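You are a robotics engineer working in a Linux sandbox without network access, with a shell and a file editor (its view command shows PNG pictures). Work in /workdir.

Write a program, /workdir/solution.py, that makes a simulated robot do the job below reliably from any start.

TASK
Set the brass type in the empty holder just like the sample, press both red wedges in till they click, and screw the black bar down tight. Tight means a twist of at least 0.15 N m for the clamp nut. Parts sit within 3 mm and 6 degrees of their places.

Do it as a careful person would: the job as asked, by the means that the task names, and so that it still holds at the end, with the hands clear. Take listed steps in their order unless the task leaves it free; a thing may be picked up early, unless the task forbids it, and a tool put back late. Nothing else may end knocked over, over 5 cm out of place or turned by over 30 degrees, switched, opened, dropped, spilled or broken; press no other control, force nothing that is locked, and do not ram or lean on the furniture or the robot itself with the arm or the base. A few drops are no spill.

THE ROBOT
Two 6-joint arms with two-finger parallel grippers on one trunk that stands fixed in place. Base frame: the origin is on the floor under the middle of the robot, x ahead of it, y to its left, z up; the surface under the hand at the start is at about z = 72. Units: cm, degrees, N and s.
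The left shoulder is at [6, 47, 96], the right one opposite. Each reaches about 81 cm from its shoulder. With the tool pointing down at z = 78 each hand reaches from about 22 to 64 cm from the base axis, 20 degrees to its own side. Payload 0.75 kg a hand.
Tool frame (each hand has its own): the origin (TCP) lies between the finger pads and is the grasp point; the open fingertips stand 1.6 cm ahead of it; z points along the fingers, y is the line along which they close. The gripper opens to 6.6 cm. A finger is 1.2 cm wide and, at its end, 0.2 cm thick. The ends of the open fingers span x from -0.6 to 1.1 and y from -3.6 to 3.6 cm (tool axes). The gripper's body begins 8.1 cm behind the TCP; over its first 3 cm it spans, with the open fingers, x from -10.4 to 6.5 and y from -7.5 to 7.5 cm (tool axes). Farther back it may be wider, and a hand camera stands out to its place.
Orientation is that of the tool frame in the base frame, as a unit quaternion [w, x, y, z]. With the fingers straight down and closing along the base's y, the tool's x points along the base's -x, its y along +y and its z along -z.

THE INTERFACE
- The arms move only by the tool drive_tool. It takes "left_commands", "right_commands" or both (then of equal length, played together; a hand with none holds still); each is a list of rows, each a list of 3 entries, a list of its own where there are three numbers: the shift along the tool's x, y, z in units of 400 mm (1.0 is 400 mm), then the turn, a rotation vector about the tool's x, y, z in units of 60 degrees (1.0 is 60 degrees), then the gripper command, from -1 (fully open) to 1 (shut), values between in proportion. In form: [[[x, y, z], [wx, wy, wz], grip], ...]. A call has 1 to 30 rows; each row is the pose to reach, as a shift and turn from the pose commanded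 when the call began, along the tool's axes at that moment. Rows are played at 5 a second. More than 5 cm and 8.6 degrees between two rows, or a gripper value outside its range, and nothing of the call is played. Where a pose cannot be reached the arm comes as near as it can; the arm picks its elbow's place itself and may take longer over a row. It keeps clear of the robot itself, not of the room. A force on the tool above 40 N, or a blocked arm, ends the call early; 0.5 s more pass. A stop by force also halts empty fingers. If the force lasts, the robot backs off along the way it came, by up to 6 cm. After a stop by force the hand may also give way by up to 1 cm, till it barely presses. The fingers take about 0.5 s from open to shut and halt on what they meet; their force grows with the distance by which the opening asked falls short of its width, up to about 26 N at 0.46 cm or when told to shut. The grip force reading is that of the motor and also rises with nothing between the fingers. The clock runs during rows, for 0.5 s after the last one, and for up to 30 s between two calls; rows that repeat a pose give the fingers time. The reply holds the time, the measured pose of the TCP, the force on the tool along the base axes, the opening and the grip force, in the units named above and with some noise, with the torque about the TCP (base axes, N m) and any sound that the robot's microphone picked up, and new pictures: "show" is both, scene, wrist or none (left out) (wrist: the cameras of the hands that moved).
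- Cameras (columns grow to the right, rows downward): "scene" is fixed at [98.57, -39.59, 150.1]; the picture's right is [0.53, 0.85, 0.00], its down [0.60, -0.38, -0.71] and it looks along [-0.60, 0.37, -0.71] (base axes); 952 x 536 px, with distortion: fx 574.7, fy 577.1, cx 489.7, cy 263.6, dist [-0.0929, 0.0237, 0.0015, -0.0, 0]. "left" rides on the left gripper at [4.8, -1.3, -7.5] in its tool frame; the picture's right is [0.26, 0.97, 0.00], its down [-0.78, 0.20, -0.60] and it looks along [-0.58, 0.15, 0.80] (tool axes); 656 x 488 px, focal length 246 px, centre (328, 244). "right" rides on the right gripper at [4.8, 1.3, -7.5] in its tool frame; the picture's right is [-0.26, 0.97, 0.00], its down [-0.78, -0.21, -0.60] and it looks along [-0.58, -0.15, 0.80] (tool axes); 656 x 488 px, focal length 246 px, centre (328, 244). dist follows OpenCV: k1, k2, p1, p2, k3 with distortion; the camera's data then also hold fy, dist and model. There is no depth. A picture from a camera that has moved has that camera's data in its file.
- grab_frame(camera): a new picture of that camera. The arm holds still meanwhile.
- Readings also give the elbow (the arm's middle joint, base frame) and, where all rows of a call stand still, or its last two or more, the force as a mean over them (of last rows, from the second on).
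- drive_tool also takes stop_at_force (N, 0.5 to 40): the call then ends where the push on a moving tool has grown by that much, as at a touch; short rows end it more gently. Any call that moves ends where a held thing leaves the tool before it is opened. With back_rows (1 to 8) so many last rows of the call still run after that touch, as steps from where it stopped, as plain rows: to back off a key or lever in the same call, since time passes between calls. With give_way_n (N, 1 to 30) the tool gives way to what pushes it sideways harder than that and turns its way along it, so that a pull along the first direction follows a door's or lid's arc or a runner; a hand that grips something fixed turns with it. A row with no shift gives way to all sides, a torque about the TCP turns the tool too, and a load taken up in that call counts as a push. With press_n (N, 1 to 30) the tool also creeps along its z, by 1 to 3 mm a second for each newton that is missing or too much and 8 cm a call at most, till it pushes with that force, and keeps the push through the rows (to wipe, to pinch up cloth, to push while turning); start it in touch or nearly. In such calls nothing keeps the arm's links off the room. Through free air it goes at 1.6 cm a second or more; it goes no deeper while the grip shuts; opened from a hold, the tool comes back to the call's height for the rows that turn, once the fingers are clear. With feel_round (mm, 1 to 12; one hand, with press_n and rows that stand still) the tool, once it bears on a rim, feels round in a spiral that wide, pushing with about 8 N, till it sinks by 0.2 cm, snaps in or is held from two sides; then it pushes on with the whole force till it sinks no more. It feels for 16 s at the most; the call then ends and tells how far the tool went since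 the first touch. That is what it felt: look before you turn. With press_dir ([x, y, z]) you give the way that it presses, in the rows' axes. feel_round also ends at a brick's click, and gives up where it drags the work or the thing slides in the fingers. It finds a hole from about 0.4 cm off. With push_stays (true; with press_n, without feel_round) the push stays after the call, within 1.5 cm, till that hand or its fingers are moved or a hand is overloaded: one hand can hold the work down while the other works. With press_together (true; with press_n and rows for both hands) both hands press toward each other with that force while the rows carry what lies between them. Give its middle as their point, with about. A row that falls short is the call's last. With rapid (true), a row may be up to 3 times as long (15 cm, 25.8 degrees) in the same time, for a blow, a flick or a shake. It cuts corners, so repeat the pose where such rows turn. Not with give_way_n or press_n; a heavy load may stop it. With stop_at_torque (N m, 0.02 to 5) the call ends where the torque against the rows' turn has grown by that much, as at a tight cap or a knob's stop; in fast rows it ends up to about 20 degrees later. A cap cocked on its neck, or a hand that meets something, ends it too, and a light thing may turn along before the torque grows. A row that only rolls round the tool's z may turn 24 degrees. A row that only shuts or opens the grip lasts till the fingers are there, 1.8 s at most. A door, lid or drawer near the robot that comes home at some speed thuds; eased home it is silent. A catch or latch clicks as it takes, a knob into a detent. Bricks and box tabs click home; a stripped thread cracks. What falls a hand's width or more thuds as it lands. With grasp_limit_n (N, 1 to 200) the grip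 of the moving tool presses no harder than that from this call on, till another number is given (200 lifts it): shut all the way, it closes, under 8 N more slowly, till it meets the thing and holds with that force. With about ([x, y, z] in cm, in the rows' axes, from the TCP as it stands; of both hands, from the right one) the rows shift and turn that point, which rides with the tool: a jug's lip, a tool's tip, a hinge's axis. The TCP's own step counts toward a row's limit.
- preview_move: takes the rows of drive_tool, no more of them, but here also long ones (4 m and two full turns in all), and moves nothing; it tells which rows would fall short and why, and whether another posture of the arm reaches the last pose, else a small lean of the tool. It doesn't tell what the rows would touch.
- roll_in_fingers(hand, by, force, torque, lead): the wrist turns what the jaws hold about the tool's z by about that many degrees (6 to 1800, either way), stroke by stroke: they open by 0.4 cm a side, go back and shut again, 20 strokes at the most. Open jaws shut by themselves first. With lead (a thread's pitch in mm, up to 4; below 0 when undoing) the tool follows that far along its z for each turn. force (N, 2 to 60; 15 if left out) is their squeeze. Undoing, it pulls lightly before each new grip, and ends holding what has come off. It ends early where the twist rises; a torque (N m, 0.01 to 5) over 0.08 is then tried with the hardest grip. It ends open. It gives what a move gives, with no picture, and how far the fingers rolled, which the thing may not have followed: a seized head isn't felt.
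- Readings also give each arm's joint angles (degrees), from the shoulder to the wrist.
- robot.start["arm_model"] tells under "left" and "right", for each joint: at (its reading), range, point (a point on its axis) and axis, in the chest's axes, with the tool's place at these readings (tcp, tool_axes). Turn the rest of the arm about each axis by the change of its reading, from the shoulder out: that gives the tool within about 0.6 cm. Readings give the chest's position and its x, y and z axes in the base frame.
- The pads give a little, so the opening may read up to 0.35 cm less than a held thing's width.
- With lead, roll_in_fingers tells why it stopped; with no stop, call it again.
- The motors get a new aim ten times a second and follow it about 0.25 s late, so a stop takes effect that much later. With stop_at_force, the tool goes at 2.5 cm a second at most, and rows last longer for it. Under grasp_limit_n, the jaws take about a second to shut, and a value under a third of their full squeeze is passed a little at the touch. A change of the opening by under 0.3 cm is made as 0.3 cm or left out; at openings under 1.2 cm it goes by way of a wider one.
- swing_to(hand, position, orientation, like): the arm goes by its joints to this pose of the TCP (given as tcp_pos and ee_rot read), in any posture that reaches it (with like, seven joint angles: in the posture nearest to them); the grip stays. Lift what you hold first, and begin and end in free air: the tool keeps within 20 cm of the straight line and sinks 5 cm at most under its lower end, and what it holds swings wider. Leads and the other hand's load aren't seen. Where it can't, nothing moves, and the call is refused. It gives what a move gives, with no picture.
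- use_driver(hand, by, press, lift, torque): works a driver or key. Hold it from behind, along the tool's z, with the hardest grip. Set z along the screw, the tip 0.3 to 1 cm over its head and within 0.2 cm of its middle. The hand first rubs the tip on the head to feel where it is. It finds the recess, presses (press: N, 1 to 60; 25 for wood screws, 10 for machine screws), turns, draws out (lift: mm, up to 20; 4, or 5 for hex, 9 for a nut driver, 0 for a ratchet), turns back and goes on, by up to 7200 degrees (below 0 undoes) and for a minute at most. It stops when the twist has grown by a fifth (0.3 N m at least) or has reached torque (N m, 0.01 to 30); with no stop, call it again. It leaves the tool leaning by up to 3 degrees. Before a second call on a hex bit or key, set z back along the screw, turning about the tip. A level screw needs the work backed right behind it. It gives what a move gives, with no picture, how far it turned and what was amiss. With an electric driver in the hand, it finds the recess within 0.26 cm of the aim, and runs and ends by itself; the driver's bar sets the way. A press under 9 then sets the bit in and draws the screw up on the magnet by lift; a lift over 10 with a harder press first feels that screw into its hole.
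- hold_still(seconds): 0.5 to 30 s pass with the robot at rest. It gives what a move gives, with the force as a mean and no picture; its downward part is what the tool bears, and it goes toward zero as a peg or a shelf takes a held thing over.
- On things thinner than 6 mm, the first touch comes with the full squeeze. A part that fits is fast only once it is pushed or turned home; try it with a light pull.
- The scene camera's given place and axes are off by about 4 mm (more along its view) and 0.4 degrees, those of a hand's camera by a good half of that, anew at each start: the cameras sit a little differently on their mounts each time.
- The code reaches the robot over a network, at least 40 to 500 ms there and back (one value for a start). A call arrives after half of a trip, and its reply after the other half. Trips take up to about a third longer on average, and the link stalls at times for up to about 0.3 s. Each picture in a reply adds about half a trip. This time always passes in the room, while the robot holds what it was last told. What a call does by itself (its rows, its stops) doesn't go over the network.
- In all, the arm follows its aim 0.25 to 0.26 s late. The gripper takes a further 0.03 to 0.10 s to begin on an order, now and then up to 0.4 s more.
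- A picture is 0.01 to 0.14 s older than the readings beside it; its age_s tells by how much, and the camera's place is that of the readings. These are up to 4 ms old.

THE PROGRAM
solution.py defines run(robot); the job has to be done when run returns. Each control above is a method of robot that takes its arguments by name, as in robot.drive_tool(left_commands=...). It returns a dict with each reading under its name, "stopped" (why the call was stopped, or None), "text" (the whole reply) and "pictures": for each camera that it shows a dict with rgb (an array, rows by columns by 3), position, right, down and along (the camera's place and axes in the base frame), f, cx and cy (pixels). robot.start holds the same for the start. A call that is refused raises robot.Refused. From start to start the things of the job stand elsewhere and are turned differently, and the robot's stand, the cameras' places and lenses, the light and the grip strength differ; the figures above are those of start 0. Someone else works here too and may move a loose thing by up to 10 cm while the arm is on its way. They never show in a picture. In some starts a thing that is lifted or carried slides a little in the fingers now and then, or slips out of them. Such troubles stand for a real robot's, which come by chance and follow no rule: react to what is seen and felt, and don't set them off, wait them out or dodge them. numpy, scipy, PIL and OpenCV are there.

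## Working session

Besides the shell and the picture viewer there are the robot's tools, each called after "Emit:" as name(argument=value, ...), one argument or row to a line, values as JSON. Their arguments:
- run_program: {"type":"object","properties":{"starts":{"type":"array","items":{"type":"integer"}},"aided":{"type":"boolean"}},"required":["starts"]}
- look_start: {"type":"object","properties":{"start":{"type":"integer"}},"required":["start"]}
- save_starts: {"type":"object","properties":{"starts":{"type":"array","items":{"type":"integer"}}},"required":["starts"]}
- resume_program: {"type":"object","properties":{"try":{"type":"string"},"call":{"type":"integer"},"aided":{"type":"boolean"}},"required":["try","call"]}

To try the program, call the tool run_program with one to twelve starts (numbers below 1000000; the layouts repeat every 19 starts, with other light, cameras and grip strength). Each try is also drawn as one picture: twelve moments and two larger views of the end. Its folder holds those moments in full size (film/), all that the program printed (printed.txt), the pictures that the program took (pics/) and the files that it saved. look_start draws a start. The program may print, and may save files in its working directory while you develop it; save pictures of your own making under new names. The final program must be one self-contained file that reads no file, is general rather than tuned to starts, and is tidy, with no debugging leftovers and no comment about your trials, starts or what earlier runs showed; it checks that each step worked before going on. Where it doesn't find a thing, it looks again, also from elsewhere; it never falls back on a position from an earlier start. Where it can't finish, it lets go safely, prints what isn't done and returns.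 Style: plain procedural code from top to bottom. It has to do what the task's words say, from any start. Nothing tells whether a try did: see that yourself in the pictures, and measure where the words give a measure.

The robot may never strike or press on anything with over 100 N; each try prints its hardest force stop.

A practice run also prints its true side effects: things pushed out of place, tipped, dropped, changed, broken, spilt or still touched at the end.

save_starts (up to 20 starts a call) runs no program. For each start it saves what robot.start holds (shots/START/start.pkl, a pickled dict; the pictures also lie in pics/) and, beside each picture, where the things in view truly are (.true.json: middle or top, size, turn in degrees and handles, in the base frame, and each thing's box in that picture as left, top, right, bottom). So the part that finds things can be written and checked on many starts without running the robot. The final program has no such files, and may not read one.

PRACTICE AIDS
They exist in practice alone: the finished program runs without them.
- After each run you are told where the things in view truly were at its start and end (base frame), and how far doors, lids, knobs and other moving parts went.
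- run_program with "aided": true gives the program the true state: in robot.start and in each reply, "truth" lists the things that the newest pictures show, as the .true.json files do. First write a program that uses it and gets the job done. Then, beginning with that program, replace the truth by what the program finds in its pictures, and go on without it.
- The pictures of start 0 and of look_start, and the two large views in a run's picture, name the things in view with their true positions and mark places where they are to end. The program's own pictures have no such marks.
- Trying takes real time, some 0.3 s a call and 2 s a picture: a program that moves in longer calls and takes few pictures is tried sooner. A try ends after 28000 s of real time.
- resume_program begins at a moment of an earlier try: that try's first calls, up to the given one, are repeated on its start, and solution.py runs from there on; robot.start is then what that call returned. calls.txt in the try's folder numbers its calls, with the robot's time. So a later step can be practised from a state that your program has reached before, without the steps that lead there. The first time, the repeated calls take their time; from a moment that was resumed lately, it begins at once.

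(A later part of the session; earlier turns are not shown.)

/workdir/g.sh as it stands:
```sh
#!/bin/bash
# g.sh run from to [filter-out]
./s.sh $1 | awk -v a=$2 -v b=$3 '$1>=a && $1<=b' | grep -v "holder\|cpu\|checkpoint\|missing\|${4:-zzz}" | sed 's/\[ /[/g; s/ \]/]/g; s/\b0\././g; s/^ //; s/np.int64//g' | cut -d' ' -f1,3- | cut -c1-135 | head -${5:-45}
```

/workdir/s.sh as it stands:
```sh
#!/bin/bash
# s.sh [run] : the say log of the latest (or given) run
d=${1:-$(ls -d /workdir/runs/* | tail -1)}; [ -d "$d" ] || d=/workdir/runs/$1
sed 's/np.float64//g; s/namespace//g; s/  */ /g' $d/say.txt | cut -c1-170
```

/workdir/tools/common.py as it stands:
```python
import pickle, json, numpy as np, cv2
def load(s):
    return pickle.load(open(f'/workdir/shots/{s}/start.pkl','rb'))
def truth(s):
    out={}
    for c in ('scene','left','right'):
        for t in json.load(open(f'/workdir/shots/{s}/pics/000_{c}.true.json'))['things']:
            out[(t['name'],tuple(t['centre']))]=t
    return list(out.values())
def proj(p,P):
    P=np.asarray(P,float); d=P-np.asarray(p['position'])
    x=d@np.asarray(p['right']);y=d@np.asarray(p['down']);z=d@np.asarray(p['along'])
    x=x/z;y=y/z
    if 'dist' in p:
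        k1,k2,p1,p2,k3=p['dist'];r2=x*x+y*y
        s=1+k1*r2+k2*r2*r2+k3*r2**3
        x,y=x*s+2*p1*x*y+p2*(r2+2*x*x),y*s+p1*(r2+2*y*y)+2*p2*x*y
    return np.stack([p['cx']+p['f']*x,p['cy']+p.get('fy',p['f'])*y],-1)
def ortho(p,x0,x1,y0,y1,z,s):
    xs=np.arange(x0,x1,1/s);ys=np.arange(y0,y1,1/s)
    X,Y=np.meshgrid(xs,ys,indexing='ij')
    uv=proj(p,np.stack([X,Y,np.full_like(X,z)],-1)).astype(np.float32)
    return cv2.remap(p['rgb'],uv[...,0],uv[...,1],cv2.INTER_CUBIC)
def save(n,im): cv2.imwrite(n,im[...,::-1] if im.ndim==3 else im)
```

```bash
cd /workdir && cat src/70*
```

```text
# ---------------------------------------------------------------- taking and putting down

DENSITY = {"wedge": .001, "nut": .006, "bar": .006}
PLAY = 1.3


def weight_of(kind):
    return sum(np.prod(np.subtract(high, low)) for low, high in SOLIDS[kind]) * DENSITY.get(kind, .007)


@functools.cache
def grasps(kind):
    """Ways to hold a part: tool poses in its frame, the widths between the jaws and what each costs."""
    tilts = np.arange(0, 360, 7.5)
    if kind == "nut":
        height, spots = .65, list(itertools.product((0, -.3, .3), (0, .15)))
        jaws = [(turn(2, yaw), 2 * NUT_RADIUS) for yaw in range(0, 180, 15)]
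    elif kind == "bar":
        height, spots = 1.6, [(0, 0), (0, .15)]
        jaws, tilts = [(turn(2, yaw), 2 * KNOB_RADIUS) for yaw in range(0, 180, 15)], np.arange(-6, 7) * 7.5
    elif kind == "wedge":
        height, spots = WEDGE_TOP / 2, [(0, .1), (-.25, .1), (.25, .1), (0, -.2), (0, .4)]
        jaws = [(np.eye(4), 2 * WEDGE_HALF), (turn(2, 90), WIDTH[kind]), (turn(0, 90), WEDGE_TOP)]
    else:
        height, spots = 1.6, [(0, 0), (0, .5), (-.3, .25), (.3, .25), (-.4, .7), (.4, .7)]
        slant = np.degrees(np.arctan2(WIDTH[kind], 2 * BODY_HALF))
        jaws = [(np.eye(4), 2 * BODY_HALF), (turn(2, 90), WIDTH[kind])]
        jaws += [(turn(2, side * slant), size((WIDTH[kind], 2 * BODY_HALF))) for side in (-1, 1)]
    ways = [(shift(z=height) @ axes @ shift(x, 0, z) @ turn(1, 180 + tilt) @ turn(2, flip) @ frame(-TIP), width,
             size(np.subtract((x, z), spots[0])) + 5 * abs(x) * (kind == "nut"), (x, z) == spots[kind in GLYPHS])
            for (axes, width), (x, z), tilt, flip in itertools.product(jaws, spots, tilts, (0, 180))]
    tools, widths, costs, plain = map(np.array, zip(*ways))
    tips, kept = (tools @ frame(TIP))[:, :3, 3], np.ones(len(tools), bool)
    if kind in GLYPHS:
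        corners, past = abs(tools[:, :2, 1]).max(1) < .95, (tips[:, :2] * tools[:, :2, 2]).sum(1)
        finger = carry_each(tools, np.linspace(*finger_corners(0, 1)[:2], 12).reshape(-1, 3) * (1, 0, 1))
        off_foot = np.maximum(abs(finger[..., 0]) - WIDTH[kind] / 2, finger[..., 2] - FOOT_TOP).min(1)
        off_foot[abs(tools[:, 0, 1]) > .95] = 1
        kept = (off_foot > .35) & (~corners | ((tools[:, 2, 2] < -.55) & (past > -.01) & (past < .3)))
        costs = costs + 2.5 * corners + 4 * (.55 - off_foot).clip(0)
    return Record(tool=tools[kept], held=tools[kept], width=widths[kept], cost=costs[kept], plain=plain[kept])


def rough_grasps(part, count=9000):
    """Askew and shallow grasps, to get a part out of a tight place. The jaws then square the part up."""
    ways, uniform = grasps(part.kind), state.random.uniform
    chosen = state.random.choice(np.flatnonzero((part.pose @ ways.tool)[:, 2, 2] < -.6), count)
    tips = part.pose @ ways.tool[chosen] @ frame(TIP)
    top = carry(part.pose, part_corners(part.kind))[:, 2].max()
    level = abs(tips[:, 2, 1]) < .55
    lift, lean, yaw = uniform(0, 1, count) * (top - .5 - tips[:, 2, 3]), uniform(-20, 20, count), uniform(-15, 15, count)
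    held = shift(z=lift) @ tips
    askew = nudged(held, np.c_[np.zeros((count, 3)), tips[:, :3, 0] * lean[:, None] + np.outer(yaw, (0, 0, 1))])
    tool, held = ((inverse(part.pose) @ poses @ frame(-TIP))[level] for poses in (askew, held))
    return Record(tool=tool, held=held, width=ways.width[chosen][level],
                  cost=(ways.cost[chosen] + lift + (lean / 20)**2 + (yaw / 15)**2)[level])


def pose_costs(hand, tools, openings, boxes, least=.12):
    """What it costs a hand to work at each tool pose; infinite where it cannot."""
    shape, tools = tools.shape[:-2], tools.reshape(-1, 4, 4)
    openings, costs = np.broadcast_to(openings, shape).ravel(), np.full(len(tools), np.inf)
    chosen = np.flatnonzero(tools[:, 2, 2] < -.6)
    joints, raised = joints_for(hand, tools[chosen]), joints_for(hand, shift(z=5.) @ tools[chosen])
    room = np.minimum(joint_room(joints), joint_room(raised) + 2)
    good = (room > .8) & (abs(joints - raised).max(1) < 40)
    chosen, joints, room = chosen[good], joints[good], room[good]
    costs[chosen] = 6 / room + 10 * (3 - room).clip(0) + 2 * (1 + tools[chosen, 2, 2])
    costs[chosen] += ((35 - joints[:, 2]).clip(0) + (25 - joints[:, 4]).clip(0)) / 20
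    for opening in np.unique(openings[chosen]):
        some = chosen[openings[chosen] == opening]
        space = clearance(tools[some], hand_points(opening), boxes, .8)
        costs[some] += np.where(space > least, 6 * (.8 - space)**2, np.inf)
    return costs.reshape(shape)


def cheapest(costs, count):
    order = np.argsort(costs)[:count]
    return order[np.isfinite(costs[order])]


def free_spots(part, count):
    """Places on bare table, well away from other things and within reach of both arms if possible."""
    spots = grid(-13, 5, -16, 40, 0, 1).reshape(-1, 3)
    bare = cv2.blur(table_texture(state.scene)[1], (5 * MAP_SCALE,) * 2)
    bare = sample(bare, (spots[None, :, 1::-1] - MAP[0, 0, 1::-1]) * MAP_SCALE)[0]
    space = np.full(len(spots), 6.)
    for pose, half in obstacles(part):
        space = np.minimum(space, size((abs((spots + (0, 0, 1) - pose[:3, 3]) @ pose[:3, :3]) - half).clip(0)))
    reach = np.max([size(spots[:, :2] - state.model.arms[hand].shoulder[:2, 3]) for hand in HANDS], 0)
    scores = np.where((space > 3) & (bare > .5), space + 3 * bare - reach / 4 + 100, 0)
    chosen = []
    while len(chosen) < count and scores.max() > 0:
        chosen.append(spots[scores.argmax()])
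        scores[size(spots - chosen[-1]) < 5] = 0
    return chosen


def resting_places(part):
    """Poses in which a part may be put down on the table. Of upright parts, only a wedge may be laid on its side."""
    rests = resting_poses(part.kind)[:1 if part.pose[2, 2] > .7 and part.kind != "wedge" else 5]
    stops = np.array([frame(spot) @ turn(2, yaw) @ rest for spot in free_spots(part, 4)
                      for yaw in range(0, 360, 15) for rest in rests]).reshape(-1, 4, 4)
    if part.kind == "bar":
        return stops[clearance(stops, grid(-BAR_LENGTH / 2, BAR_LENGTH / 2, 0, 0, 1.9, .6)[:, 0], obstacles(part), 2.) > 1.8]
    return stops


def taking_costs(part, ways, play=PLAY, boxes=None, least=.12):
    """What each grasp costs each hand. Grasps like those that have missed cost more."""
    boxes, tools = obstacles(part) if boxes is None else boxes, part.pose @ ways.tool
    costs = ways.cost + sum(3 * (size(gap(grasp, ways.tool)[:, 3:]) < 20) for kind, grasp in state.missed if kind == part.kind)
    if not beside_holder(part):
        for width in np.unique(ways.width):
            some = ways.width == width
            costs[some] += np.where(clearance(tools[some], hand_points(width - .3), boxes, .1) > min(least, 0), 0, np.inf)
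    return np.array([costs + pose_costs(hand, tools, ways.width + play, boxes, least) for hand in HANDS])


def plan_grasp(part, goal_costs, direct=True):
    """Chooses a hand and a grasp. Where none serves the goal too, it also gives a pose to put the part down in."""
    ways, boxes, play = grasps(part.kind), obstacles(part), PLAY
    taking, finish = taking_costs(part, ways), np.array([goal_costs(hand, ways.tool, ways.width, boxes) for hand in HANDS])
    h, way = np.unravel_index((taking + finish).argmin(), taking.shape)
    best = Record(cost=(taking + finish)[h, way] if direct else np.inf, hand=HANDS[h], grasp=ways.tool[way],
                  held=ways.tool[way], width=ways.width[way], play=play, stop=None)
    if best.cost < 9:
        return best
    stops = resting_places(part)

    def at_stops(hand, options, some):
        return pose_costs(hand, stops[:, None] @ options.held[some], options.width[some] + PLAY, boxes) + options.cost[some]

    onward = np.full(len(stops), np.inf)
    for hand, last in zip(HANDS, finish):
        some = cheapest(last + ways.cost + 3 * (ways.cost > .45), 40)
        onward = np.minimum(onward, (at_stops(hand, ways, some) + last[some]).min(1, initial=np.inf))
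    if part.pose[2, 2] < .7:
        onward[(stops[:, 2, 2] < .7) & (part.kind != "wedge")] = np.inf
        between = np.hstack([at_stops(hand, ways, np.flatnonzero(ways.plain)) for hand in HANDS])
        for _ in range(2):
            onward = np.minimum(onward, 3 + (between + (between + onward[:, None]).min(0, initial=np.inf)).min(1))
        onward[abs(gap(part.pose, stops) / (2, 2, 2, 12, 12, 12)).max(1) < 1] = np.inf
    for rough in (False, True):
        if rough:
            ways, play = rough_grasps(part), .9
            taking = taking_costs(part, ways, play, least=-.05) + 4
        for hand, first in zip(HANDS, taking):
            some = cheapest(first, 30) if rough else np.union1d(cheapest(first, 30), cheapest(first + 99 * ~ways.plain, 60))
            costs = at_stops(hand, ways, some) + first[some] + onward[:, None] + 3
            if costs.min(initial=np.inf) < best.cost:
                stop, way = np.unravel_index(costs.argmin(), costs.shape)
                best = Record(cost=costs.min(), hand=hand, grasp=ways.tool[some[way]], held=ways.held[some[way]],
                              width=ways.width[some[way]], play=play, stop=stops[stop])
        if taking.min() < 3.5 and np.isfinite(best.cost):
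            break
    return best


def hover(hand, tool):
    """Brings the hand over a pose, at the height for travel."""
    height = max(TRAVEL_HEIGHT - carry(tool, riding_points(hand))[:, 2].min(), .5)
    joints = joints_for(hand, shift(z=height) @ tool)
    if joint_room(joints) < -1:
        raise Trouble("a pose is out of reach")
    travel(hand, joints)


def fit_in_hand(view, kind, tool, grasp):
    """The best of several fits round the grasp that is expected: a score, and the part's pose."""
    view = Record(**{**vars(view), "hidden": cv2.erode(view.hidden, np.ones((13, 13)))})
    tip, best = tool @ frame(TIP), (-1, None)
    others, silhouette = (obstacles(), CONTRAST) if kind == "wedge" else ((), None)
    spread, doubt = {"bar": ([.12, .08, .1, 3, 4, 1], .1), "nut": ([.15, .1, .1, .5, 1, .5], .15),
                     "wedge": ([.15, .1, .08, .3, .3, .3], .3)}.get(kind, ([.2, .12, .15, 1, .7, 1], .12))
    slides = [(x, z, 0, 0) for x, z in ((0, 0), (-.2, 0), (.2, 0), (0, .4), (-.45, 0), (.45, 0),
                                        (0, -.4), (-.4, .6), (.4, .6), (0, 1))]
    swings = [(x, z, swing, 0) for swing in (-8, 8, -16, 16, -26, 26) for x, z, _, _ in slides[:4]]
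    pitches = [(0, 0, swing, pitch) for swing in (0, -6, 6) for pitch in (-2, 2, -4, 4, -6.5, 6.5) if kind == "bar"]
    for tried, (y, (x, z, swing, pitch)) in enumerate(itertools.product((0, -.25, .25), slides + swings + pitches)):
        tipped = nudged(tip, np.r_[0, 0, 0, pitch * unit(np.cross(tip[:3, 1], (0, 0, 1)))])
        start = tipped @ shift(x, y, z) @ turn(1, swing) @ frame(-TIP) @ inverse(grasp)
        pose, share, misfit = fit_part([view], kind, start, spread, tip, others, (10, 5, 3, 2)[kind != "bar":], silhouette)
        slid = gap(tip, pose @ grasp @ frame(TIP))
        score = share * (1 - misfit) - doubt * (size(slid[:3]) + bool(swing) * (kind != "bar")) - .003 * size(slid[3:])
        best = max(best, (score, pose), key=lambda fit: fit[0])
        if tried >= 2 and best[0] > (.35 if y else .7):
            break
    return best


def see_in_hand(part, over_holder=False):
    """Finds out how a part now sits between the fingers. Over the holder, the grasp takes up the arm's error too."""
    hand = part.hand
    view = snap(hand)
    score, part.pose = fit_in_hand(view, part.kind, tool_now(hand), part.grasp)
    if score < .5 and part.kind in GLYPHS and not over_holder:
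        other, pose = fit_in_hand(view, part.kind, tool_now(hand), turn(2, 180) @ part.grasp)
        score, part.pose = (other, pose @ turn(2, 180)) if other > score else (score, part.pose)
    say('in hand', part.kind, score, state.opening[hand], gap(frame(TIP), inverse(tool_now(hand)) @ part.pose @ part.grasp @ frame(TIP)))  # DEV
    if score < .25 or state.opening[hand] < part.width - .6:
        state.missed.append((part.kind, part.grasp))
        raise Trouble("the " + part.kind + " is not in the hand as it should be")
    if over_holder:
        seen = inverse(view.pose) @ part.pose
        sight_holder(view, part.pose[:3, 3])
        part.pose = view.pose @ seen
    part.grasp = inverse(part.pose) @ tool_now(hand)


def sight_costs(hand, tools):
    """What it costs that the hand's camera looks at the fingertips aslant and not from straight above."""
    ray = tools[..., :3, :3] @ (TIP - MOUNT[hand][:3, 3])
    return 15 * (1 + ray[..., 2] / size(ray))


def take(part, plan):
    """Picks a part up, after a last look from just above. Tells whether it still lay where it was."""
    hand = plan.hand
    say('plan', part.kind, hand, float(plan.cost), gap(np.eye(4), part.pose), 'tilt', np.degrees(np.arccos(-(part.pose @ plan.grasp)[2, 2])), 'w', plan.width, plan.stop is not None and gap(np.eye(4), plan.stop))  # DEV
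    state.asked[hand] = FULL_OPENING
    hover(hand, part.pose @ plan.grasp)
    view = snap(hand)
    share, round_from_above = 0, part.kind == "nut" and abs(part.pose[2, 2]) > .7
    for x, y in ((0, 0), (.5, 0), (-.5, 0), (0, .5), (0, -.5)):
        if share < .7:
            fit = fit_part([view], part.kind, shift(x, y) @ part.pose, ON_TABLE * [1, 1, 4, 2, 2, not round_from_above],
                           others=obstacles(part), reaches=(12, 8, 5, 3, 2))
            pose, share = fit[:2] if fit[1] >= share else (pose, share)
    just_found = not beside_holder(part) or state.last_seen is not None and size(middle(part) - state.last_seen) < .4
    if share < .55 and not just_found:
        say('not there', share)  # DEV
        forget(part)
        take_stock(view)
        survey(state.last_seen)
        return False
    part.pose, state.last_seen = pose if share > .55 else part.pose, None
    tool = part.pose @ plan.grasp
    deeper = shift(z=-.35 * (part.kind == "nut")) @ tool
    state.asked[hand] = plan.width + plan.play
    move(hand, [shift(z=tool_now(hand)[2, 3] - tool[2, 3] - .3) @ tool, deeper])
    settle(hand, deeper)
    set_jaws(hand, 0, 4)
    if abs(state.opening[hand] - plan.width + .15) > .4:
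        set_jaws(hand, plan.width + plan.play)
        state.missed.append((part.kind, plan.grasp))
        forget(part)
        raise Trouble("the fingers missed the " + part.kind)
    off = carry(inverse(tool) @ tool_now(hand), TIP) - TIP
    part.grasp, part.hand, part.width, part.taken = plan.held @ shift(off[0], 0, off[2]), hand, plan.width, tool
    state.load[hand] = weight_of(part.kind)
    rise(hand)
    return True


def let_go(part, play=PLAY):
    hand = part.hand
    part.pose = tool_now(hand) @ inverse(part.grasp)
    part.hand, state.load[hand] = None, 0.
    set_jaws(hand, part.width + play)


def put_down(part, pose, checked=True):
    hand = part.hand
    hover(hand, pose @ part.grasp)
    if checked:
        see_in_hand(part)
    move(hand, [shift(z=.8) @ pose @ part.grasp, shift(z=-.25) @ pose @ part.grasp], 6.)
    let_go(part)
    part.pose, part.up = shift(*part.pose[:2, 3] - pose[:2, 3]) @ pose, pose[:3, 2] * size(part.up)
    rise(hand)


def loose_parts(kind):
    """The parts of a kind that are not yet in place; only those in the holder if there are any."""
    parts = [part for part in state.parts if part.kind == kind and not part.placed]
    return [part for part in parts if carry(part.pose, part_corners(kind))[:, 2].min() > .7] or parts


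def fetch(kind, goal_costs):
    """Gets a loose part of a kind into a hand, held in a way that suits its goal."""
    looks = 0
    survey()
    for _ in range(16):
        unclear = [part for part in loose_parts(kind) if kind == "wedge" and size(part.up) < .3 and looks < 8]
        if unclear and beside_holder(unclear[0]):
            take_stock(look(middle(unclear[0])[None], np.ones(1), 16)[0])
            survey(middle(unclear[0]))
            looks += 1
            continue
        plans = [(plan_grasp(part, goal_costs, not unclear and (kind == "wedge" or part.pose[2, 2] > .7)), part)
                 for part in loose_parts(kind)]
        plan, part = min(plans, key=lambda pair: pair[0].cost)
        upright = part.pose[2, 2] > .7
        if not np.isfinite(plan.cost):
            work_loose(part)
        elif take(part, plan):
            if plan.stop is None:
                return part
            put_down(part, plan.stop)
            if kind in GLYPHS and not upright and part.pose[2, 2] > .7:
                forget(part)
        survey(state.last_seen)
    raise Trouble("the " + kind + " could not be picked up")


def inspect(part, hand, seats, play, mishaps):
    """Tells whether a part has one of its proper poses in the holder, within a play, and notes its pose.

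    The hand that is over it looks first. In doubt, it is looked at from two more sides.
    """
    views = [look_down(hand, part.pose[:3, 3])]
    for enough in (.6, .55, .4):
        seated, astray = (ranked_fits(views[-2:], part.kind, guesses, spread, obstacles(part))[0]
                          for guesses, spread in ((seats, play), (mishaps, ANYHOW)))
        say('inspected', part.kind, seated[0], gap(seats[0], seated[1])[:3], astray[0], gap(seats[0], astray[1]).round(1))  # DEV
        alike = size(np.subtract(*(carry(fit[1], part_corners(part.kind)) for fit in (seated, astray)))).max() < .25
        if max(seated[0], astray[0] * alike) > max(enough, astray[0] - .1):
            part.pose = seated[1]
            return True
        if len(views) < 3:
            views.append(look_closely(middle(part) + (0, 0, 1), views[1:], obstacles(part)))
    part.pose = astray[1]
    if astray[0] < .45:
        forget(part)
    return False


def forget(part):
    """Drops a part from the list, so that it is sought anew."""
    state.parts = [other for other in state.parts if other is not part]
    state.last_seen = middle(part)


def free_hands():
    """Puts down whatever a hand still holds, and lifts both hands clear."""
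    for hand in HANDS:
        part = held_by(hand)
        set_jaws(hand, state.asked[hand] if part else max(state.asked[hand], state.opening[hand] + .6))
        if part:
            part.pose = tool_now(hand) @ inverse(part.grasp)
        if part and state.opening[hand] < part.width - .8:
            forget(part)
            state.load[hand] = 0.
        rise(hand)
        if held_by(hand):
            stops = resting_places(part)
            costs = pose_costs(hand, stops @ part.grasp, part.width + PLAY, obstacles(), 0.)
            put_down(part, stops[costs.argmin()] if np.isfinite(costs).any() else part.taken @ inverse(part.grasp), False)


FINGER_TURNS = np.array([turn(2, azimuth) @ turn(1, 180 - tilt) @ turn(2, roll) for azimuth in range(0, 360, 15)
                         for tilt in np.arange(0, 53, 7.5) for roll in range(0, 360, 15)])


def choose_finger(tools, costs_for):
    """The hand and the pose, out of many, that serve best to push a part with the shut fingertips."""
    costs = np.array([costs_for(hand) + (abs(state.joints[hand] - PARKED).max() < 8) * .3
                      + abs(np.nan_to_num(joints_for(hand, tools)) - state.joints[hand]).max(1) / 600 for hand in HANDS])
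    if not np.isfinite(costs).any():
        return None, None
    hand, way = np.unravel_index(costs.argmin(), costs.shape)
    say('finger', HANDS[hand], float(costs.min()), 'tilt', np.degrees(np.arccos(-tools[way, 2, 2])), joints_for(HANDS[hand], tools[way]))  # DEV
    return HANDS[hand], tools[way]


def poke_pose(part, point):
    """A hand, and a pose in which its shut fingertips bear on a point of a part from above."""
    tools = FINGER_TURNS.copy()
    tips = np.vstack([finger_corners(0, side)[0] for side in (-1, 1)]) @ np.swapaxes(tools[:, :3, :3], 1, 2)
    bearing = np.exp(-tips[..., 2:] / .15)
    tools[:, :3, 3] = point - np.c_[((tips * bearing).sum(1) / bearing.sum(1))[:, :2], tips[..., 2].min(1)]
    return choose_finger(tools, lambda hand: pose_costs(hand, tools, 0., obstacles(part), 0.)
                         + (np.nan_to_num(joints_for(hand, tools)[:, 1]) - 61).clip(0))


def shove_pose(part, azimuth, length):
    """A hand, and a pose in which its shut fingertips bear low on a part's side, to push it a length along.

    Of the bar, the higher end is pushed.
    """
    pose, corners = part.pose, part_corners(part.kind)[-8:]
    if part.kind == "bar":
        pose, corners = pose @ shift(9.6 * np.sign(pose[2, 0])), part_corners("bar")[:8] * (.13, 1, 1)
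    corners = carry(pose, corners)
    course = shift(*corners.mean(0)[:2], corners[:, 2].min()) @ turn(2, azimuth)
    low, high = (bound(carry(inverse(course), corners), 0) for bound in (np.min, np.max))
    tools = course @ shift(low[0], 0, 1) @ FINGER_TURNS @ frame(-TIP)
    turns = FINGER_TURNS[np.max([joint_room(joints_for(hand, tools)) for hand in HANDS], 0) > -3]
    spots = frame(grid(0, 0, .45 - high[1], high[1] - .45, 0, (high[1] - .45) / 1.01)[:, 0])
    tools = (shift(z=np.arange(.5, 1.5, .3))[:, None, None] @ spots[:, None] @ turns @ frame(-TIP)).reshape(-1, 4, 4)
    points = np.vstack([np.linspace(*finger_corners(0, side)[:2], 30)[:20, 2:].reshape(-1, 3) for side in (-1, 1)])
    x, y, z = np.moveaxis(np.float32(carry_each(tools, points)), -1, 0)
    x = np.where((abs(y) < high[1] + .1) & (z < high[2] + .15), x, -9)
    bearing = np.exp((x - x.max(1, keepdims=True)) / .05)
    side, height = ((values * bearing).sum(1) / bearing.sum(1) for values in (y, z))
    costs = 4 * (height - .6).clip(0) + abs(side) + 2 * (x.max(1) - x[:, [0, 1, 40, 41]].max(1))
    chosen = cheapest(np.where(height < min(1.7, high[2] - .3), costs, np.inf), 9000)
    tools = course @ shift(low[0] - x.max(1)[chosen]) @ tools[chosen]
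    before, after = (course @ shift(step) @ inverse(course) @ tools for step in (-.4, length + .1))
    say('shove options', len(chosen))  # DEV
    return choose_finger(tools, lambda hand: costs[chosen] + (
        pose_costs(hand, before, 0., obstacles(part), .05) + pose_costs(hand, after, 0., obstacles(part), .05)) / 2)


def reach_finger(hand, part, tool):
    """Brings shut fingertips to just above a pose. Gives what makes up for the arm's error there."""
    state.asked[hand] = FULL_OPENING
    hover(hand, tool)
    view = look_down(hand, part.pose[:3, 3])
    error = tool_now(hand) @ state.model.arms[hand].mount @ inverse(view.pose)
    set_jaws(hand, 0.)
    move(hand, [error @ shift(z=2.) @ tool, error @ shift(z=.5) @ tool], 6.)
    return error


def press(part, point, forces):
    """Presses down on a point of a part with one force after another. Gives the hand, and whether there was a click."""
    hand, tool = poke_pose(part, point)
    if not hand:
        raise Trouble("no finger can get at the " + part.kind)
    tool = reach_finger(hand, part, tool) @ tool
    settle(hand, shift(z=.3) @ tool, (.1, .1, .3, 9))
    state.heard, push, clicked = "", np.zeros(3), False
    for force in forces:
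        push[2] = -force
        move(hand, [tool], 6., [push], rest=2)
        miss = carry(tool, TIP) - carry(tool_now(hand), TIP)
        say('press', force, -miss, push[:2], state.joints[hand][1], state.heard)  # DEV
        clicked = "snap" in state.heard or "click" in state.heard
        if clicked or abs(miss[2]) > 1.2:
            break
        push = (push + 5 * miss).clip(-5, 5)
    move(hand, [shift(z=.5) @ tool_now(hand)], 3.)
    rise(hand)
    return hand, clicked


def shove(part, azimuth, length, force=1.):
    """Pushes a part a length along. Gives the hand, if one could get at it."""
    hand, tool = shove_pose(part, azimuth, length)
    if hand:
        way = turn(2, azimuth)[:3, 0]
        tool = reach_finger(hand, part, frame(-.4 * way) @ tool) @ tool
        move(hand, [frame(-.4 * way) @ tool], 6.)
        move(hand, [frame(length * way) @ tool] * 2, 2.5, [min(force, .7) * way, force * way], rest=2)
        say('shoved', gap(frame(length * way) @ tool @ frame(TIP), tool_now(hand) @ frame(TIP))[:3])  # DEV
        move(hand, [frame(max(length - .5, -.4) * way) @ shift(z=.2) @ tool])
        part.pose = frame(length * way) @ part.pose
        rise(hand)
    return hand


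def work_loose(part):
    """Pushes a part that no hand can take toward a place where one could."""
    pushes = []
    for azimuth, length in itertools.product(range(0, 360, 30), (.8, 1.6, 3.)):
        way = turn(2, azimuth)[:3, 0]
        room = min(part_room(part, frame(share * length * way) @ shift(z=.3)) for share in (.5, 1))
        if room > np.clip(part_room(part), -.15, 0):
            moved = Record(kind=part.kind, pose=frame(length * way) @ part.pose)
            cost = taking_costs(moved, grasps(part.kind), boxes=obstacles(part), least=-.1).min()
            pushes.append((min(cost, 30) + way[0] * length + state.random.uniform(), azimuth, length))
    for _, azimuth, length in sorted(pushes)[:12]:
        if shove(part, azimuth, length):
            say('worked loose', part.kind, azimuth, length)  # DEV
            return forget(part)
    raise Trouble("no hand can get at the " + part.kind)
```

```bash
cd /workdir && ./g.sh 073_start3014 290 470 zzz 70; cat dev/lg.py | head -80
```

```text
291 in hand flower .68 1.95 [.02 -.01 .01 -.31 -.01 -.16]
291 way 36 (yaw=(-90.0), lean=-16, start=(4.57855390134577), rest=(0), short=0) .78
293 down [-.09 .13 -. .2 -.08 -.17] 1.95 58.71
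294 slid [-.13 -.02 .12 .2 .16 .05]
299 inspected flower .92 [.03 .08 -.] .86 [-. .1 .2 .4 1.4 -.1]
299 STEP 13 pressing a wedge in
316 plan wedge left 2.88 [-11.53 35.33 .8 90.8 -52.31 90.79] tilt 52.5 w 2.1 False
320 settled 0 [-.02 .05 .09 -.01]
324 TROUBLE stopped in row 5 (left hand): the held thing left the tool; the commanded pose is now the measured one 
343 plan wedge left 6.21 [-8.46 1.55 .8 25.48 -87.31 25.52] tilt 7.51 w 2.4 [-5.15 18.85 .8 35.18 -84.92 35.18]
349 settled 2 [-.06 -.05 -.03 -.12]
353 in hand wedge .77 2.3 [.03 -.03 .26 .03 -.11 .03]
356 plan wedge left 2.62 [-5.11 18.83 .8 35.18 -84.92 35.18] tilt 52.5 w 2.1 False
359 settled 0 [-.04 .04 .11 .13]
363 in hand wedge .8 1.98 [-.05 -.01 .03 -.02 -.1 -.01]
363 way 6 [2.54 6.12 1.4 . . 90.] .84
365 packed [-. -.21 1.03 .19 -.14 .03]
367 in hand wedge .78 1.98 [.04 .01 -.03 -. -.12 .01]
369 settled 1 [-.07 .09 .06 -.36]
370 pushed [. .07 -.08]
371 lowered [.04 .02 -.05] [. -.01 1.]
377 let go [-.09 .02 -.14]
380 centred .65 [-.07 -.32 .03 -6.74 .9 -.13]
384 rows in doubt
384 finger left .47 tilt 22.5 [-39.37 57.35 54.55 -8.04 43.7 -30.2]
388 settled 0 [-.03 .04 .16 .09]
389 press 3 [-.31 .14 -.12] [. .] 56.96 
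390 press 7 [-.15 .21 -.14] [1.55 -.7] 57.09 
391 press 11 [-.32 .21 -.26] [2.31 -1.77] 57.22 
392 press 15 [-.19 .14 -.31] [3.9 -2.8] 57.25 snap
394 STEP 14 pressing a wedge in
411 TROUBLE no hand can get at the wedge 
430 TROUBLE no hand can get at the wedge 
449 TROUBLE no hand can get at the wedge 
467 TROUBLE no hand can get at the wedge 
import sys,pickle,time; sys.path[:0]=['/workdir/dev','/workdir/tools']
from core import *; import core
from common import save
np.set_printoptions(linewidth=200,suppress=True,precision=2)
def openlog(d):
    L,S=pickle.load(open(f'/workdir/runs/{d}/log.pkl','rb'));vars(state).update(S)
    for e in L:
        if 'left_tcp_pos' in e: take_readings(e);e['q']=dict(state.joints)
    return L
def viewof(e,h=None,model=True):
    h=h or [c for c in e['pictures'] if c!='scene'][0];p=dict(e['pictures'][h]);p['rgb']=cv2.imdecode(p['rgb'],1)
    if h=='scene':
        v=make_view(p);v.pose=state.model.scene;return v
    take_readings(e);state.load=dict(e['load']);return make_view(p,h)
def overlay(v,kind,poses,c,half=50,k=4):
    x0,y0=np.clip(np.round(c).astype(int)-half,0,np.array(v.image.shape[1::-1])-2*half)
    im=cv2.resize(v.image[y0:y0+2*half,x0:x0+2*half],None,fx=k,fy=k,interpolation=cv2.INTER_CUBIC).clip(0,255).astype(np.uint8)
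    for pose,col in zip(poses,[(0,255,0),(0,255,255),(255,255,0),(255,0,255)]):
        e=part_edges(kind,carry(inverse(pose),v.pose[:3,3]))
        for p in project(v,carry(pose,e[:,:3])): cv2.circle(im,tuple(((p-[x0,y0]+.5)*k).astype(int)),1,col,-1)
    return im
def at(L,n):
    e=[e for e in L if set(e.get('pictures') or ())-{'scene'} and e['n']>=n][0];state.values=e['values'];state.model=build_model(state.values);return viewof(e)
def sheet(ims,n=3,name='m'):
    n=min(len(ims),n)
    while len(ims)%n: ims.append(ims[0]*0)
    save('/workdir/v/%s.png'%name,np.vstack([np.hstack(ims[i:i+n]) for i in range(0,len(ims),n)]))
def cp(run,name): return pickle.load(open(f'/workdir/runs/{run}/cp_{name}.pkl','rb'))
```

View /workdir/runs/073_start3014/film.png

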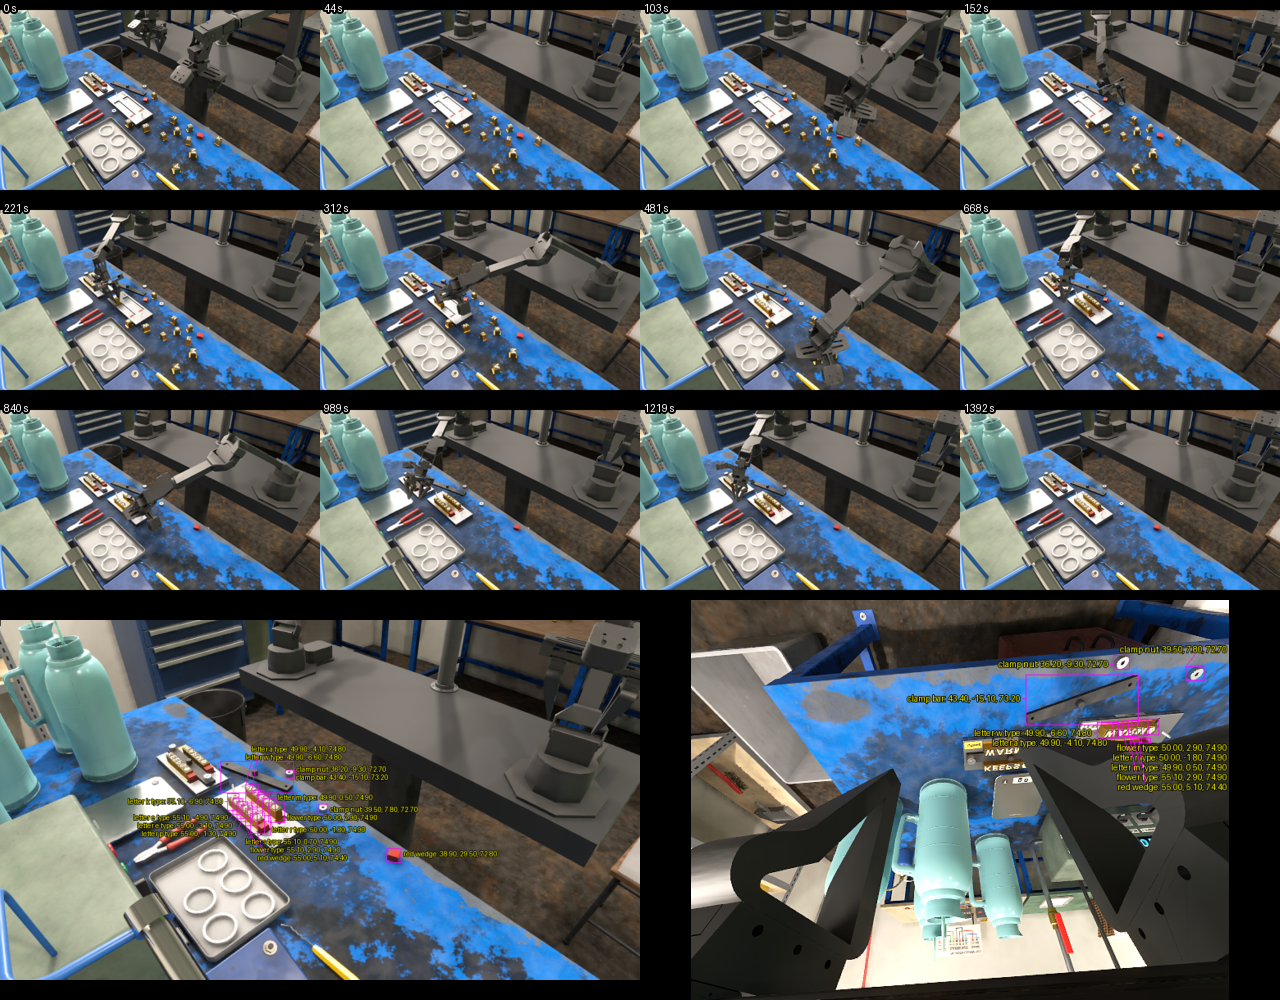

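```bash
cd /workdir && awk '$1>=316 && $1<=431' runs/073_start3014/say.txt | grep -v "holder \|cpu\|checkpoint" | sed -n '1,22p;48,75p' | cut -c1-200; cat src/60*
```

```text
 316  702.3 plan wedge left 2.88 [-11.53  35.33   0.8   90.8  -52.31  90.79] tilt 52.5 w 2.1 False
 320  720.6 settled 0 [-0.02  0.05  0.09 -0.01]
 324  726.2 TROUBLE stopped in row 5 (left hand): the held thing left the tool; the commanded pose is now the measured one 
 343  783.6 plan wedge left 6.21 [ -8.46   1.55   0.8   25.48 -87.31  25.52] tilt 7.51 w 2.4 [ -5.15  18.85   0.8   35.18 -84.92  35.18]
 349  803.0 settled 2 [-0.06 -0.05 -0.03 -0.12]
 353  809.8 in hand wedge 0.77 2.3 [ 0.03 -0.03  0.26  0.03 -0.11  0.03]
 356  815.4 plan wedge left 2.62 [ -5.11  18.83   0.8   35.18 -84.92  35.18] tilt 52.5 w 2.1 False
 359  824.7 settled 0 [-0.04  0.04  0.11  0.13]
 363  833.1 in hand wedge 0.8 1.98 [-0.05 -0.01  0.03 -0.02 -0.1  -0.01]
 363  833.1 way 6 [ 2.54  6.12  1.4   0.    0.   90.  ] 0.84
 365  837.4 packed [-0.   -0.21  1.03  0.19 -0.14  0.03]
 367  839.8 in hand wedge 0.78 1.98 [ 0.04  0.01 -0.03 -0.   -0.12  0.01]
 369  842.8 settled 1 [-0.07  0.09  0.06 -0.36]
 370  844.5 pushed [ 0.    0.07 -0.08]
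 371  845.4 lowered [ 0.04  0.02 -0.05] [ 0.   -0.01  1.  ]
 377  852.6 let go [-0.09  0.02 -0.14]
 380  856.5 centred 0.65 [-0.07 -0.32  0.03 -6.74  0.9  -0.13]
 384  866.0 rows in doubt
 384  866.0 finger left 0.47 tilt 22.5 [-39.37  57.35  54.55  -8.04  43.7  -30.2 ]
 388  873.5 settled 0 [-0.03  0.04  0.16  0.09]
 389  874.9 press 3 [-0.31  0.14 -0.12] [0. 0.] 56.96 
 390  876.4 press 7 [-0.15  0.21 -0.14] [ 1.55 -0.7 ] 57.09 


# ---------------------------------------------------------------- moving about and looking

# Loose parts are sought in ZONE. The rest of the bench, behind the work and to its sides, is kept clear of.
ZONE = (-18, 14, -48, 54)
BENCH = [box(np.eye(4), (10.5, -38, 0), (60, -14, 3.2)), box(np.eye(4), (11, -14, 0), (60, 26, 2.6)),
         box(np.eye(4), (8.5, -70, 0), (60, -39, 36)), box(np.eye(4), (18, 33, 0), (60, 70, 60)),
         box(np.eye(4), (26, -70, 0), (60, 70, 60))]
TIP = np.array([.22, 0, 1.75])
PALM = np.vstack([grid(-4, 6.5, -7.5, 7.5, -8.1, 1.5).reshape(-1, 3)[::3], rectangle(-4, 6.5, -7.5, 7.5, -8.1),
                  grid(-10.5, -10.5, -3, 3, -9.5, 1)[0], grid(-11.5, -11.5, -3, 3, -11.6, 1)[0],
                  grid(-7.5, -7.5, -3, 3, -8.8, 1.5)[0], rectangle(-4, 4, -4, 4, -20)])
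PARKED = np.array([10, -30, 110, 0, 90, 0.])
TRAVEL_HEIGHT = 6.


def hand_points(opening):
    """Points all over the gripper, in the tool's frame."""
    points = [PALM]
    for side in (-1, 1):
        rings = finger_corners(opening, side)
        rings = np.concatenate([np.linspace(rings[0], rings[1], 8), rings[2:]])
        points += [rings.reshape(-1, 3), ((rings[:, ::2] + rings[:, 1::2]) / 2).reshape(-1, 3)]
    return np.vstack(points)


def all_boxes(parts):
    return [solid for part in parts for solid in part_boxes(part.kind, part.pose)]


def obstacles(without=None):
    lying = [part for part in state.parts if part is not without and not part.hand]
    return all_boxes(lying) + holder_boxes() + state.sample_boxes


def clearance(poses, points, boxes, enough=1.):
    """For each pose, how far the points that ride on it stay from the table, the bench and the boxes."""
    spots = np.float32(carry_each(poses, points))
    least = spots[..., 2].min(1).clip(None, enough)
    low = spots[..., 2] < 5 + enough
    for solids, chosen in ((boxes + BENCH[:2], low), (BENCH[2:], spots[..., 0] > 8 - enough)):
        owners, (x, y, z) = np.nonzero(chosen)[0], spots[chosen].T.copy()
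        for pose, half in solids:
            span = abs(pose[:3, :3]) @ half + enough
            near = np.flatnonzero((abs(y - pose[1, 3]) < span[1]) & (abs(x - pose[0, 3]) < span[0]))
            beyond = abs((np.c_[x[near], y[near], z[near]] - pose[:3, 3]) @ pose[:3, :3]) - half
            np.minimum.at(least, owners[near], size(beyond.clip(0)) + beyond.max(1).clip(None, 0))
    return least


def tool_now(hand):
    return tool_pose(hand, state.joints[hand])


def held_by(hand):
    return next((part for part in state.parts if part.hand == hand), None)


def riding_points(hand):
    part = held_by(hand)
    points = hand_points(state.opening[hand])
    return np.vstack([points, carry(inverse(part.grasp), part_corners(part.kind))]) if part else points


def move(hand, tools, speed=8., forces=(), **options):
    """Moves the tool straight through true poses, pushing at each with a force (N) if given."""
    corners, line, pushes = [tool_now(hand)] + list(tools), [], []
    forces = np.vstack([np.zeros(3), *forces, np.zeros((len(tools) - len(forces), 3))])
    for i in range(len(tools)):
        step = gap(corners[i], corners[i + 1])
        count = int(max(size(step[:3]), size(step[3:]) / 6)) + 1
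        line += list(nudged(corners[i], np.arange(1, count + 1)[:, None] / count * step))
        pushes += list(np.linspace(forces[i], forces[i + 1], count + 1)[1:])
    joints = joints_for(hand, np.array(line))
    if joint_room(joints[-1]) < -2:
        raise Trouble("a pose is out of reach")
    path = [q + COMPLIANCE * np.degrees(push @ jacobian(q, TIP)[:3]) / 100
            for q, push in zip(joints, pushes) if joint_room(q) >= -2]
    return follow(hand, path, speed, **options)


def ease(hand):
    """Takes the push off a hand and leaves it where it is."""
    send_aims(hand, [state.joints[hand] - SAG * weight_torques(hand, state.joints[hand])])


def settle(hand, tool, within=(.2, .2, .2, 9), point=TIP, tries=4):
    """Moves on toward a pose till a point of the tool is near enough to its place, and its yaw too."""
    goal, extra, last = tool @ frame(point), np.zeros(6), np.zeros(6)
    for _ in range(tries):
        miss = gap(tool_now(hand) @ frame(point), goal)
        if (abs(miss[[0, 1, 2, 5]]) < within).all():
            break
        extra, last = np.where(miss * last > .01, extra + .5 * miss, extra / 2).clip(-.3, .3), miss
        move(hand, [nudged(goal, extra) @ frame(np.negative(point))])
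    say('settled', _, gap(goal, tool_now(hand) @ frame(point))[[0, 1, 2, 5]])  # DEV


def set_jaws(hand, opening, rows=3):
    state.asked[hand] = float(np.clip(opening, 0, FULL_OPENING))
    send_aims(hand, [state.aim[hand]] * rows)


def rise(hand, speed=8.):
    """Lifts the hand and what it holds straight up, above everything on the table."""
    tool = tool_now(hand)
    height = TRAVEL_HEIGHT - carry(tool, riding_points(hand))[:, 2].min()
    if height > .7:
        joints = joints_for(hand, shift(z=np.linspace(0, height, 6)[1:]) @ tool)
        for i in np.flatnonzero(joint_room(joints) < 0):
            joints[i] = (joints[i - 1] if i else state.joints[hand]) - [0, height / 5, 0, 0, 0, 0]
        follow(hand, joints, speed)


def travel(hand, goal):
    """Takes a hand through free air to joint readings, a part without tipping it. The other hand gets out of the way."""
    other = HANDS[hand == "left"]
    if goal is not PARKED and abs(state.joints[other] - PARKED).max() > 8:
        travel(other, PARKED)
    rise(hand)
    path, points = np.linspace(state.joints[hand], goal, 17), riding_points(hand)
    step = gap(tool_now(hand), tool_pose(hand, goal))
    for way_round in (1 - 360 / max(size(step[3:]), 1), 1) if held_by(hand) else ():
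        level = joints_for(hand, nudged(tool_now(hand), np.linspace(0, step * np.repeat((1, way_round), 3), 17)))
        if joint_room(level[1:-1]).min() > 0 and abs(np.diff(level, axis=0)).max() < 35:
            path = level
    for _ in range(60):
        tools = tool_pose(hand, path[1:-1])
        low = (points @ tools[:, 2, :3].T + tools[:, 2, 3]).min(0) < TRAVEL_HEIGHT + np.minimum(
            2, .08 * abs(goal - path[0]).max()) * np.sin(np.arange(1, 16) * np.pi / 16) - .5
        tight = low | (clearance(tools, points, [], 2.) < 2) | (joint_room(path[1:-1]) < -1)
        if not tight.any():
            break
        path[1:-1, 1] -= np.convolve(tight, [.3, .7, .3], "same").clip(0, 1) * .7
    follow(hand, path[1:], 22., rest=2)


def sight_holder(view, near):
    """Moves a view's pose so that it is exact near a point of the holder, if enough of that shows."""
    others = all_boxes(state.parts)
    pose, share, _ = fit_part([view], "holder", np.eye(4), (.25, .25, .2, .4, .4, .4), frame(near), others, (12, 7, 4, 2))
    say('holder', share, gap(frame(near), pose @ frame(near)))  # DEV
    if share > .8:
        view.pose = exact = inverse(pose) @ view.pose
        if sight_camera(view, ((3, 2),), others):
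            calibrate()
        view.pose = exact


def look_down(hand, near):
    """Opens a hand and takes its picture, made exact near a point of the holder."""
    if state.asked[hand] < FULL_OPENING:
        set_jaws(hand, FULL_OPENING, 2)
    view = snap(hand)
    sight_holder(view, near)
    return view


def look(points, weights, distance, favour=lambda eyes: 1):
    """Takes the picture that shows most of the weighted points. Gives it, and how well it shows each."""
    best, count, random = (0, None), 1500, state.random
    for hand in HANDS:
        mount = state.model.arms[hand].mount
        tools = (turn(2, random.uniform(-180, 180, count)) @ turn(1, 180 - random.uniform(0, 45, count))
                 @ turn(2, random.uniform(-180, 180, count)))
        rays = np.c_[random.uniform(-.4, .4, count), random.uniform(-.65, -.45, count), np.ones(count)]
        aimed = carry(mount, rays / size(rays)[:, None] * distance)
        targets = points[random.choice(len(points), count, p=weights / weights.sum())]
        tools[:, :3, 3] = targets - (tools[:, :3, :3] @ aimed[..., None])[..., 0]
        joints, riding = joints_for(hand, tools), hand_points(FULL_OPENING)
        usable = (joint_room(joints) > 4) & ((riding @ tools[:, 2, :3].T + tools[:, 2, 3]).min(0) > TRAVEL_HEIGHT - .5)
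        usable[usable] = clearance(tools[usable], riding, [], 2.5) > 2.4
        cameras, joints = tools[usable] @ mount, joints[usable]
        rays = points - cameras[:, None, :3, 3]
        x, y, z = np.moveaxis(rays @ cameras[:, :3, :3], -1, 0)
        shown = (abs(x) < 1.15 * z) & (y > -.88 * z) & (y < -.3 * z)
        steep, close = (-rays[..., 2] / size(rays) - .55) / .3, 3.6 - 2.3 * size(rays) / distance
        shown = shown * steep.clip(0, 1) * close.clip(0, 1)
        effort = abs(joints - state.joints[hand]).max(1, initial=0) + 60 * (abs(state.joints[hand] - PARKED).max() < 8)
        scores = shown @ weights * favour(cameras[:, :3, 3]) / (1 + effort / 500)
        if scores.max(initial=0) > best[0]:
            best = (scores.max(), hand, joints[scores.argmax()], shown[scores.argmax()])
    if not best[0]:
        raise Trouble("no camera can be brought to see the place")
    state.asked[best[1]] = FULL_OPENING
    travel(*best[1:3])
    view = snap(best[1])
    wide = [(22, 0)] * all(evidence.hand != view.hand for evidence in state.evidence)
    if sight_camera(view, wide + [(8, 0), (3, 3), (3, 2)], all_boxes(state.parts) + state.sample_boxes):
        calibrate()
    return view, best[3]


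def unlike(views, place, eyes):
    """How far the eyes' lines of sight to a place are from those of some views."""
    apart = [size(unit(eyes - place) - unit(view.pose[:3, 3] - place)) for view in views]
    return np.min([np.full(len(eyes), .7)] + apart, 0)


def look_closely(place, views, others):
    """Takes a picture of a place, past the other things and from another side than some views."""
    view, _ = look(place[None], np.ones(1), 16,
                   lambda eyes: unlike(views, place, eyes) * np.where(behind(place, eyes, others, .1), .2, 1))
    if (abs(place[:2]) < (HOLDER_X + 2, HOLDER_Y + 2)).all():
        sight_holder(view, place)
    return view


# ---------------------------------------------------------------- knowing where the parts are

def middle(part):
    return carry(part.pose, centre_of(part.kind))


def beside_holder(part):
    return size((abs(middle(part)[:2]) - (HOLDER_X, HOLDER_Y)).clip(0))


def part_room(part, step=np.eye(4)):
    """How far a part stays from the table and the other things, once it is moved by a step."""
    points = np.vstack([np.linspace(a, b, 7) for a, b in itertools.combinations(part_corners(part.kind), 2)])
    return clearance((step @ part.pose)[None], points, obstacles(part))[0]


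def in_full_sight(view, part):
    points = carry(part.pose, np.r_[part_corners(part.kind), [(0, 0, 1)]])
    eye, top = view.pose[:3, 3], points[:, 2] > points[:, 2].mean()
    return (in_sight(view, project(view, points), 12).all() and size(points[-1] - eye) < min(27, 1.5 * eye[2])
            and not behind(eye, points[top], obstacles(part)).any())


def take_stock(view, zone=ZONE):
    """Brings the list of loose parts up to date with a view."""
    fixed = holder_boxes() + state.sample_boxes + [
        solid for part in state.parts if part.placed or part.hand for solid in part_boxes(part.kind, part.pose)]
    finds = spot_faces(view, list(GLYPHS), 0, zone, fixed) + spot_faces(view, ["nut"], 0, zone, fixed)
    finds += spot_wedges(view, zone, fixed) + spot_bar(view, ZONE, fixed)
    finds = [find for find in finds if beside_holder(find) > .6]
    loose = [part for part in state.parts if not (part.placed or part.hand) and beside_holder(part) > 0]
    for find in finds:
        find.worth = find.match / size(middle(find) - view.pose[:3, 3])
        same = [part for part in loose if size(middle(part) - middle(find)) < 1.4 or part.kind == find.kind == "bar"]
        part = same[0] if same else Record(**vars(find), hand=None, placed=False, up=np.zeros(3))
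        if not same:
            state.parts.append(part)
        elif find.worth > part.worth or size(middle(part) - middle(find)) > .5:
            vars(part).update(vars(find))
        if part.kind == "wedge":
            part.up = part.pose[:3, 2] * (part.pose[:3, 2] @ (part.up + which_way_up(view, find.pose, fixed)))
            part.pose = part.pose @ UPSIDE_DOWN["wedge"] if part.pose[:3, 2] @ part.up < 0 else part.pose
    for part in loose:
        if all(size(middle(part) - middle(find)) > 1.4 for find in finds) and in_full_sight(view, part):
            if fit_part([view], part.kind, part.pose, others=obstacles(part))[1] < .6:
                state.parts = [other for other in state.parts if other is not part]


def missing():
    return state.wanted - Counter(part.kind for part in state.parts)


def stray_places(view):
    """Where a view shows the colour of a missing part, or a nut on the holder, with no known part there."""
    known = all_boxes(state.parts) + state.sample_boxes + BENCH[:2]
    marks = [box(shift(x, 6.15, FLOOR), (-1, -.75, 0), (1, .75, .01)) for x in (-ROW_X, ROW_X)]
    zone, places = np.add(ZONE, (2.5, -2.5, 0, 0)), []
    for kind in {"flower" if kind in GLYPHS else kind for kind in missing()} - {"bar"}:
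        hidden = covered(view, known + (holder_boxes() if kind == "nut" else marks))
        places += blots(view, tint(view, kind) * (1 - hidden), zone, .3)
    for level in (RIM, RIM + BAR_TOP, FLOOR + GLYPH_TOP) if "nut" in missing() else ():
        finds = spot_faces(view, ["nut"], level, (-7, 7, -14, 14))
        places += [middle(find) for find in finds if all(size(middle(find) - middle(part)) > 1.5 for part in state.parts)]
    return places


def seek_stray(place):
    """Looks at a place from three sides, for a missing part that has toppled or fallen onto something."""
    views, fits, place = [], [], place + (0, 0, 1)
    while missing() and len(views) < 3:
        views.append(look_closely(place, views, obstacles()))
        take_stock(views[-1])
    for kind in missing():
        part = Record(kind=kind, pose=frame(place - centre_of(kind)), hand=None, placed=False, up=np.zeros(3), worth=1.)
        for _ in range(2):
            start = middle(part)
            score, part.pose = locate_stray(views, kind, start, all_boxes(state.parts) + state.sample_boxes, holder_boxes())
            if size(middle(part) - start) < 2:
                break
        say('stray', kind, place, float(score), gap(np.eye(4), part.pose), float(part_room(part)))  # DEV
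        if score > .3 and part_room(part) > -.6 and all(size(middle(part) - middle(other)) > 1.2 for other in state.parts):
            fits.append((score, part))
    if fits:
        part = max(fits, key=lambda fit: fit[0])[1]
        if part.kind in UPSIDE_DOWN and part.pose[2, 2] < -.7:
            part.pose = part.pose @ UPSIDE_DOWN[part.kind]
        state.parts.append(part)
        state.last_seen = middle(part)


def survey(near=None):
    """Looks over the table, first near a place if one is given, till every part is accounted for."""
    points = grid(ZONE[0] + 3, ZONE[1] - 4, ZONE[2] + 5, ZONE[3] - 6, 2., 2.5).reshape(-1, 3)
    weights = np.ones(len(points)) if near is None else .02 + np.exp(-(size(points - near * (1, 1, 0)) / 10)**2)
    tried = []
    for count in range(24):
        if not missing():
            return
        say('missing', *missing())  # DEV
        view, shown = look(points, weights, 23)
        weights *= 1 - .9 * shown
        take_stock(view)
        places = stray_places(view) if near is not None or count > 11 else []
        if near is not None and count % 6 == 2:
            places, tried = places + [near.clip(None, (99, 99, 2))], []
        for place in places:
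            if missing() and all(size(place - old) > 2.5 for old in tried):
                seek_stray(place)
                tried.append(place)
    if missing():
        raise Lost("not to be found: " + ", ".join(missing()))
```

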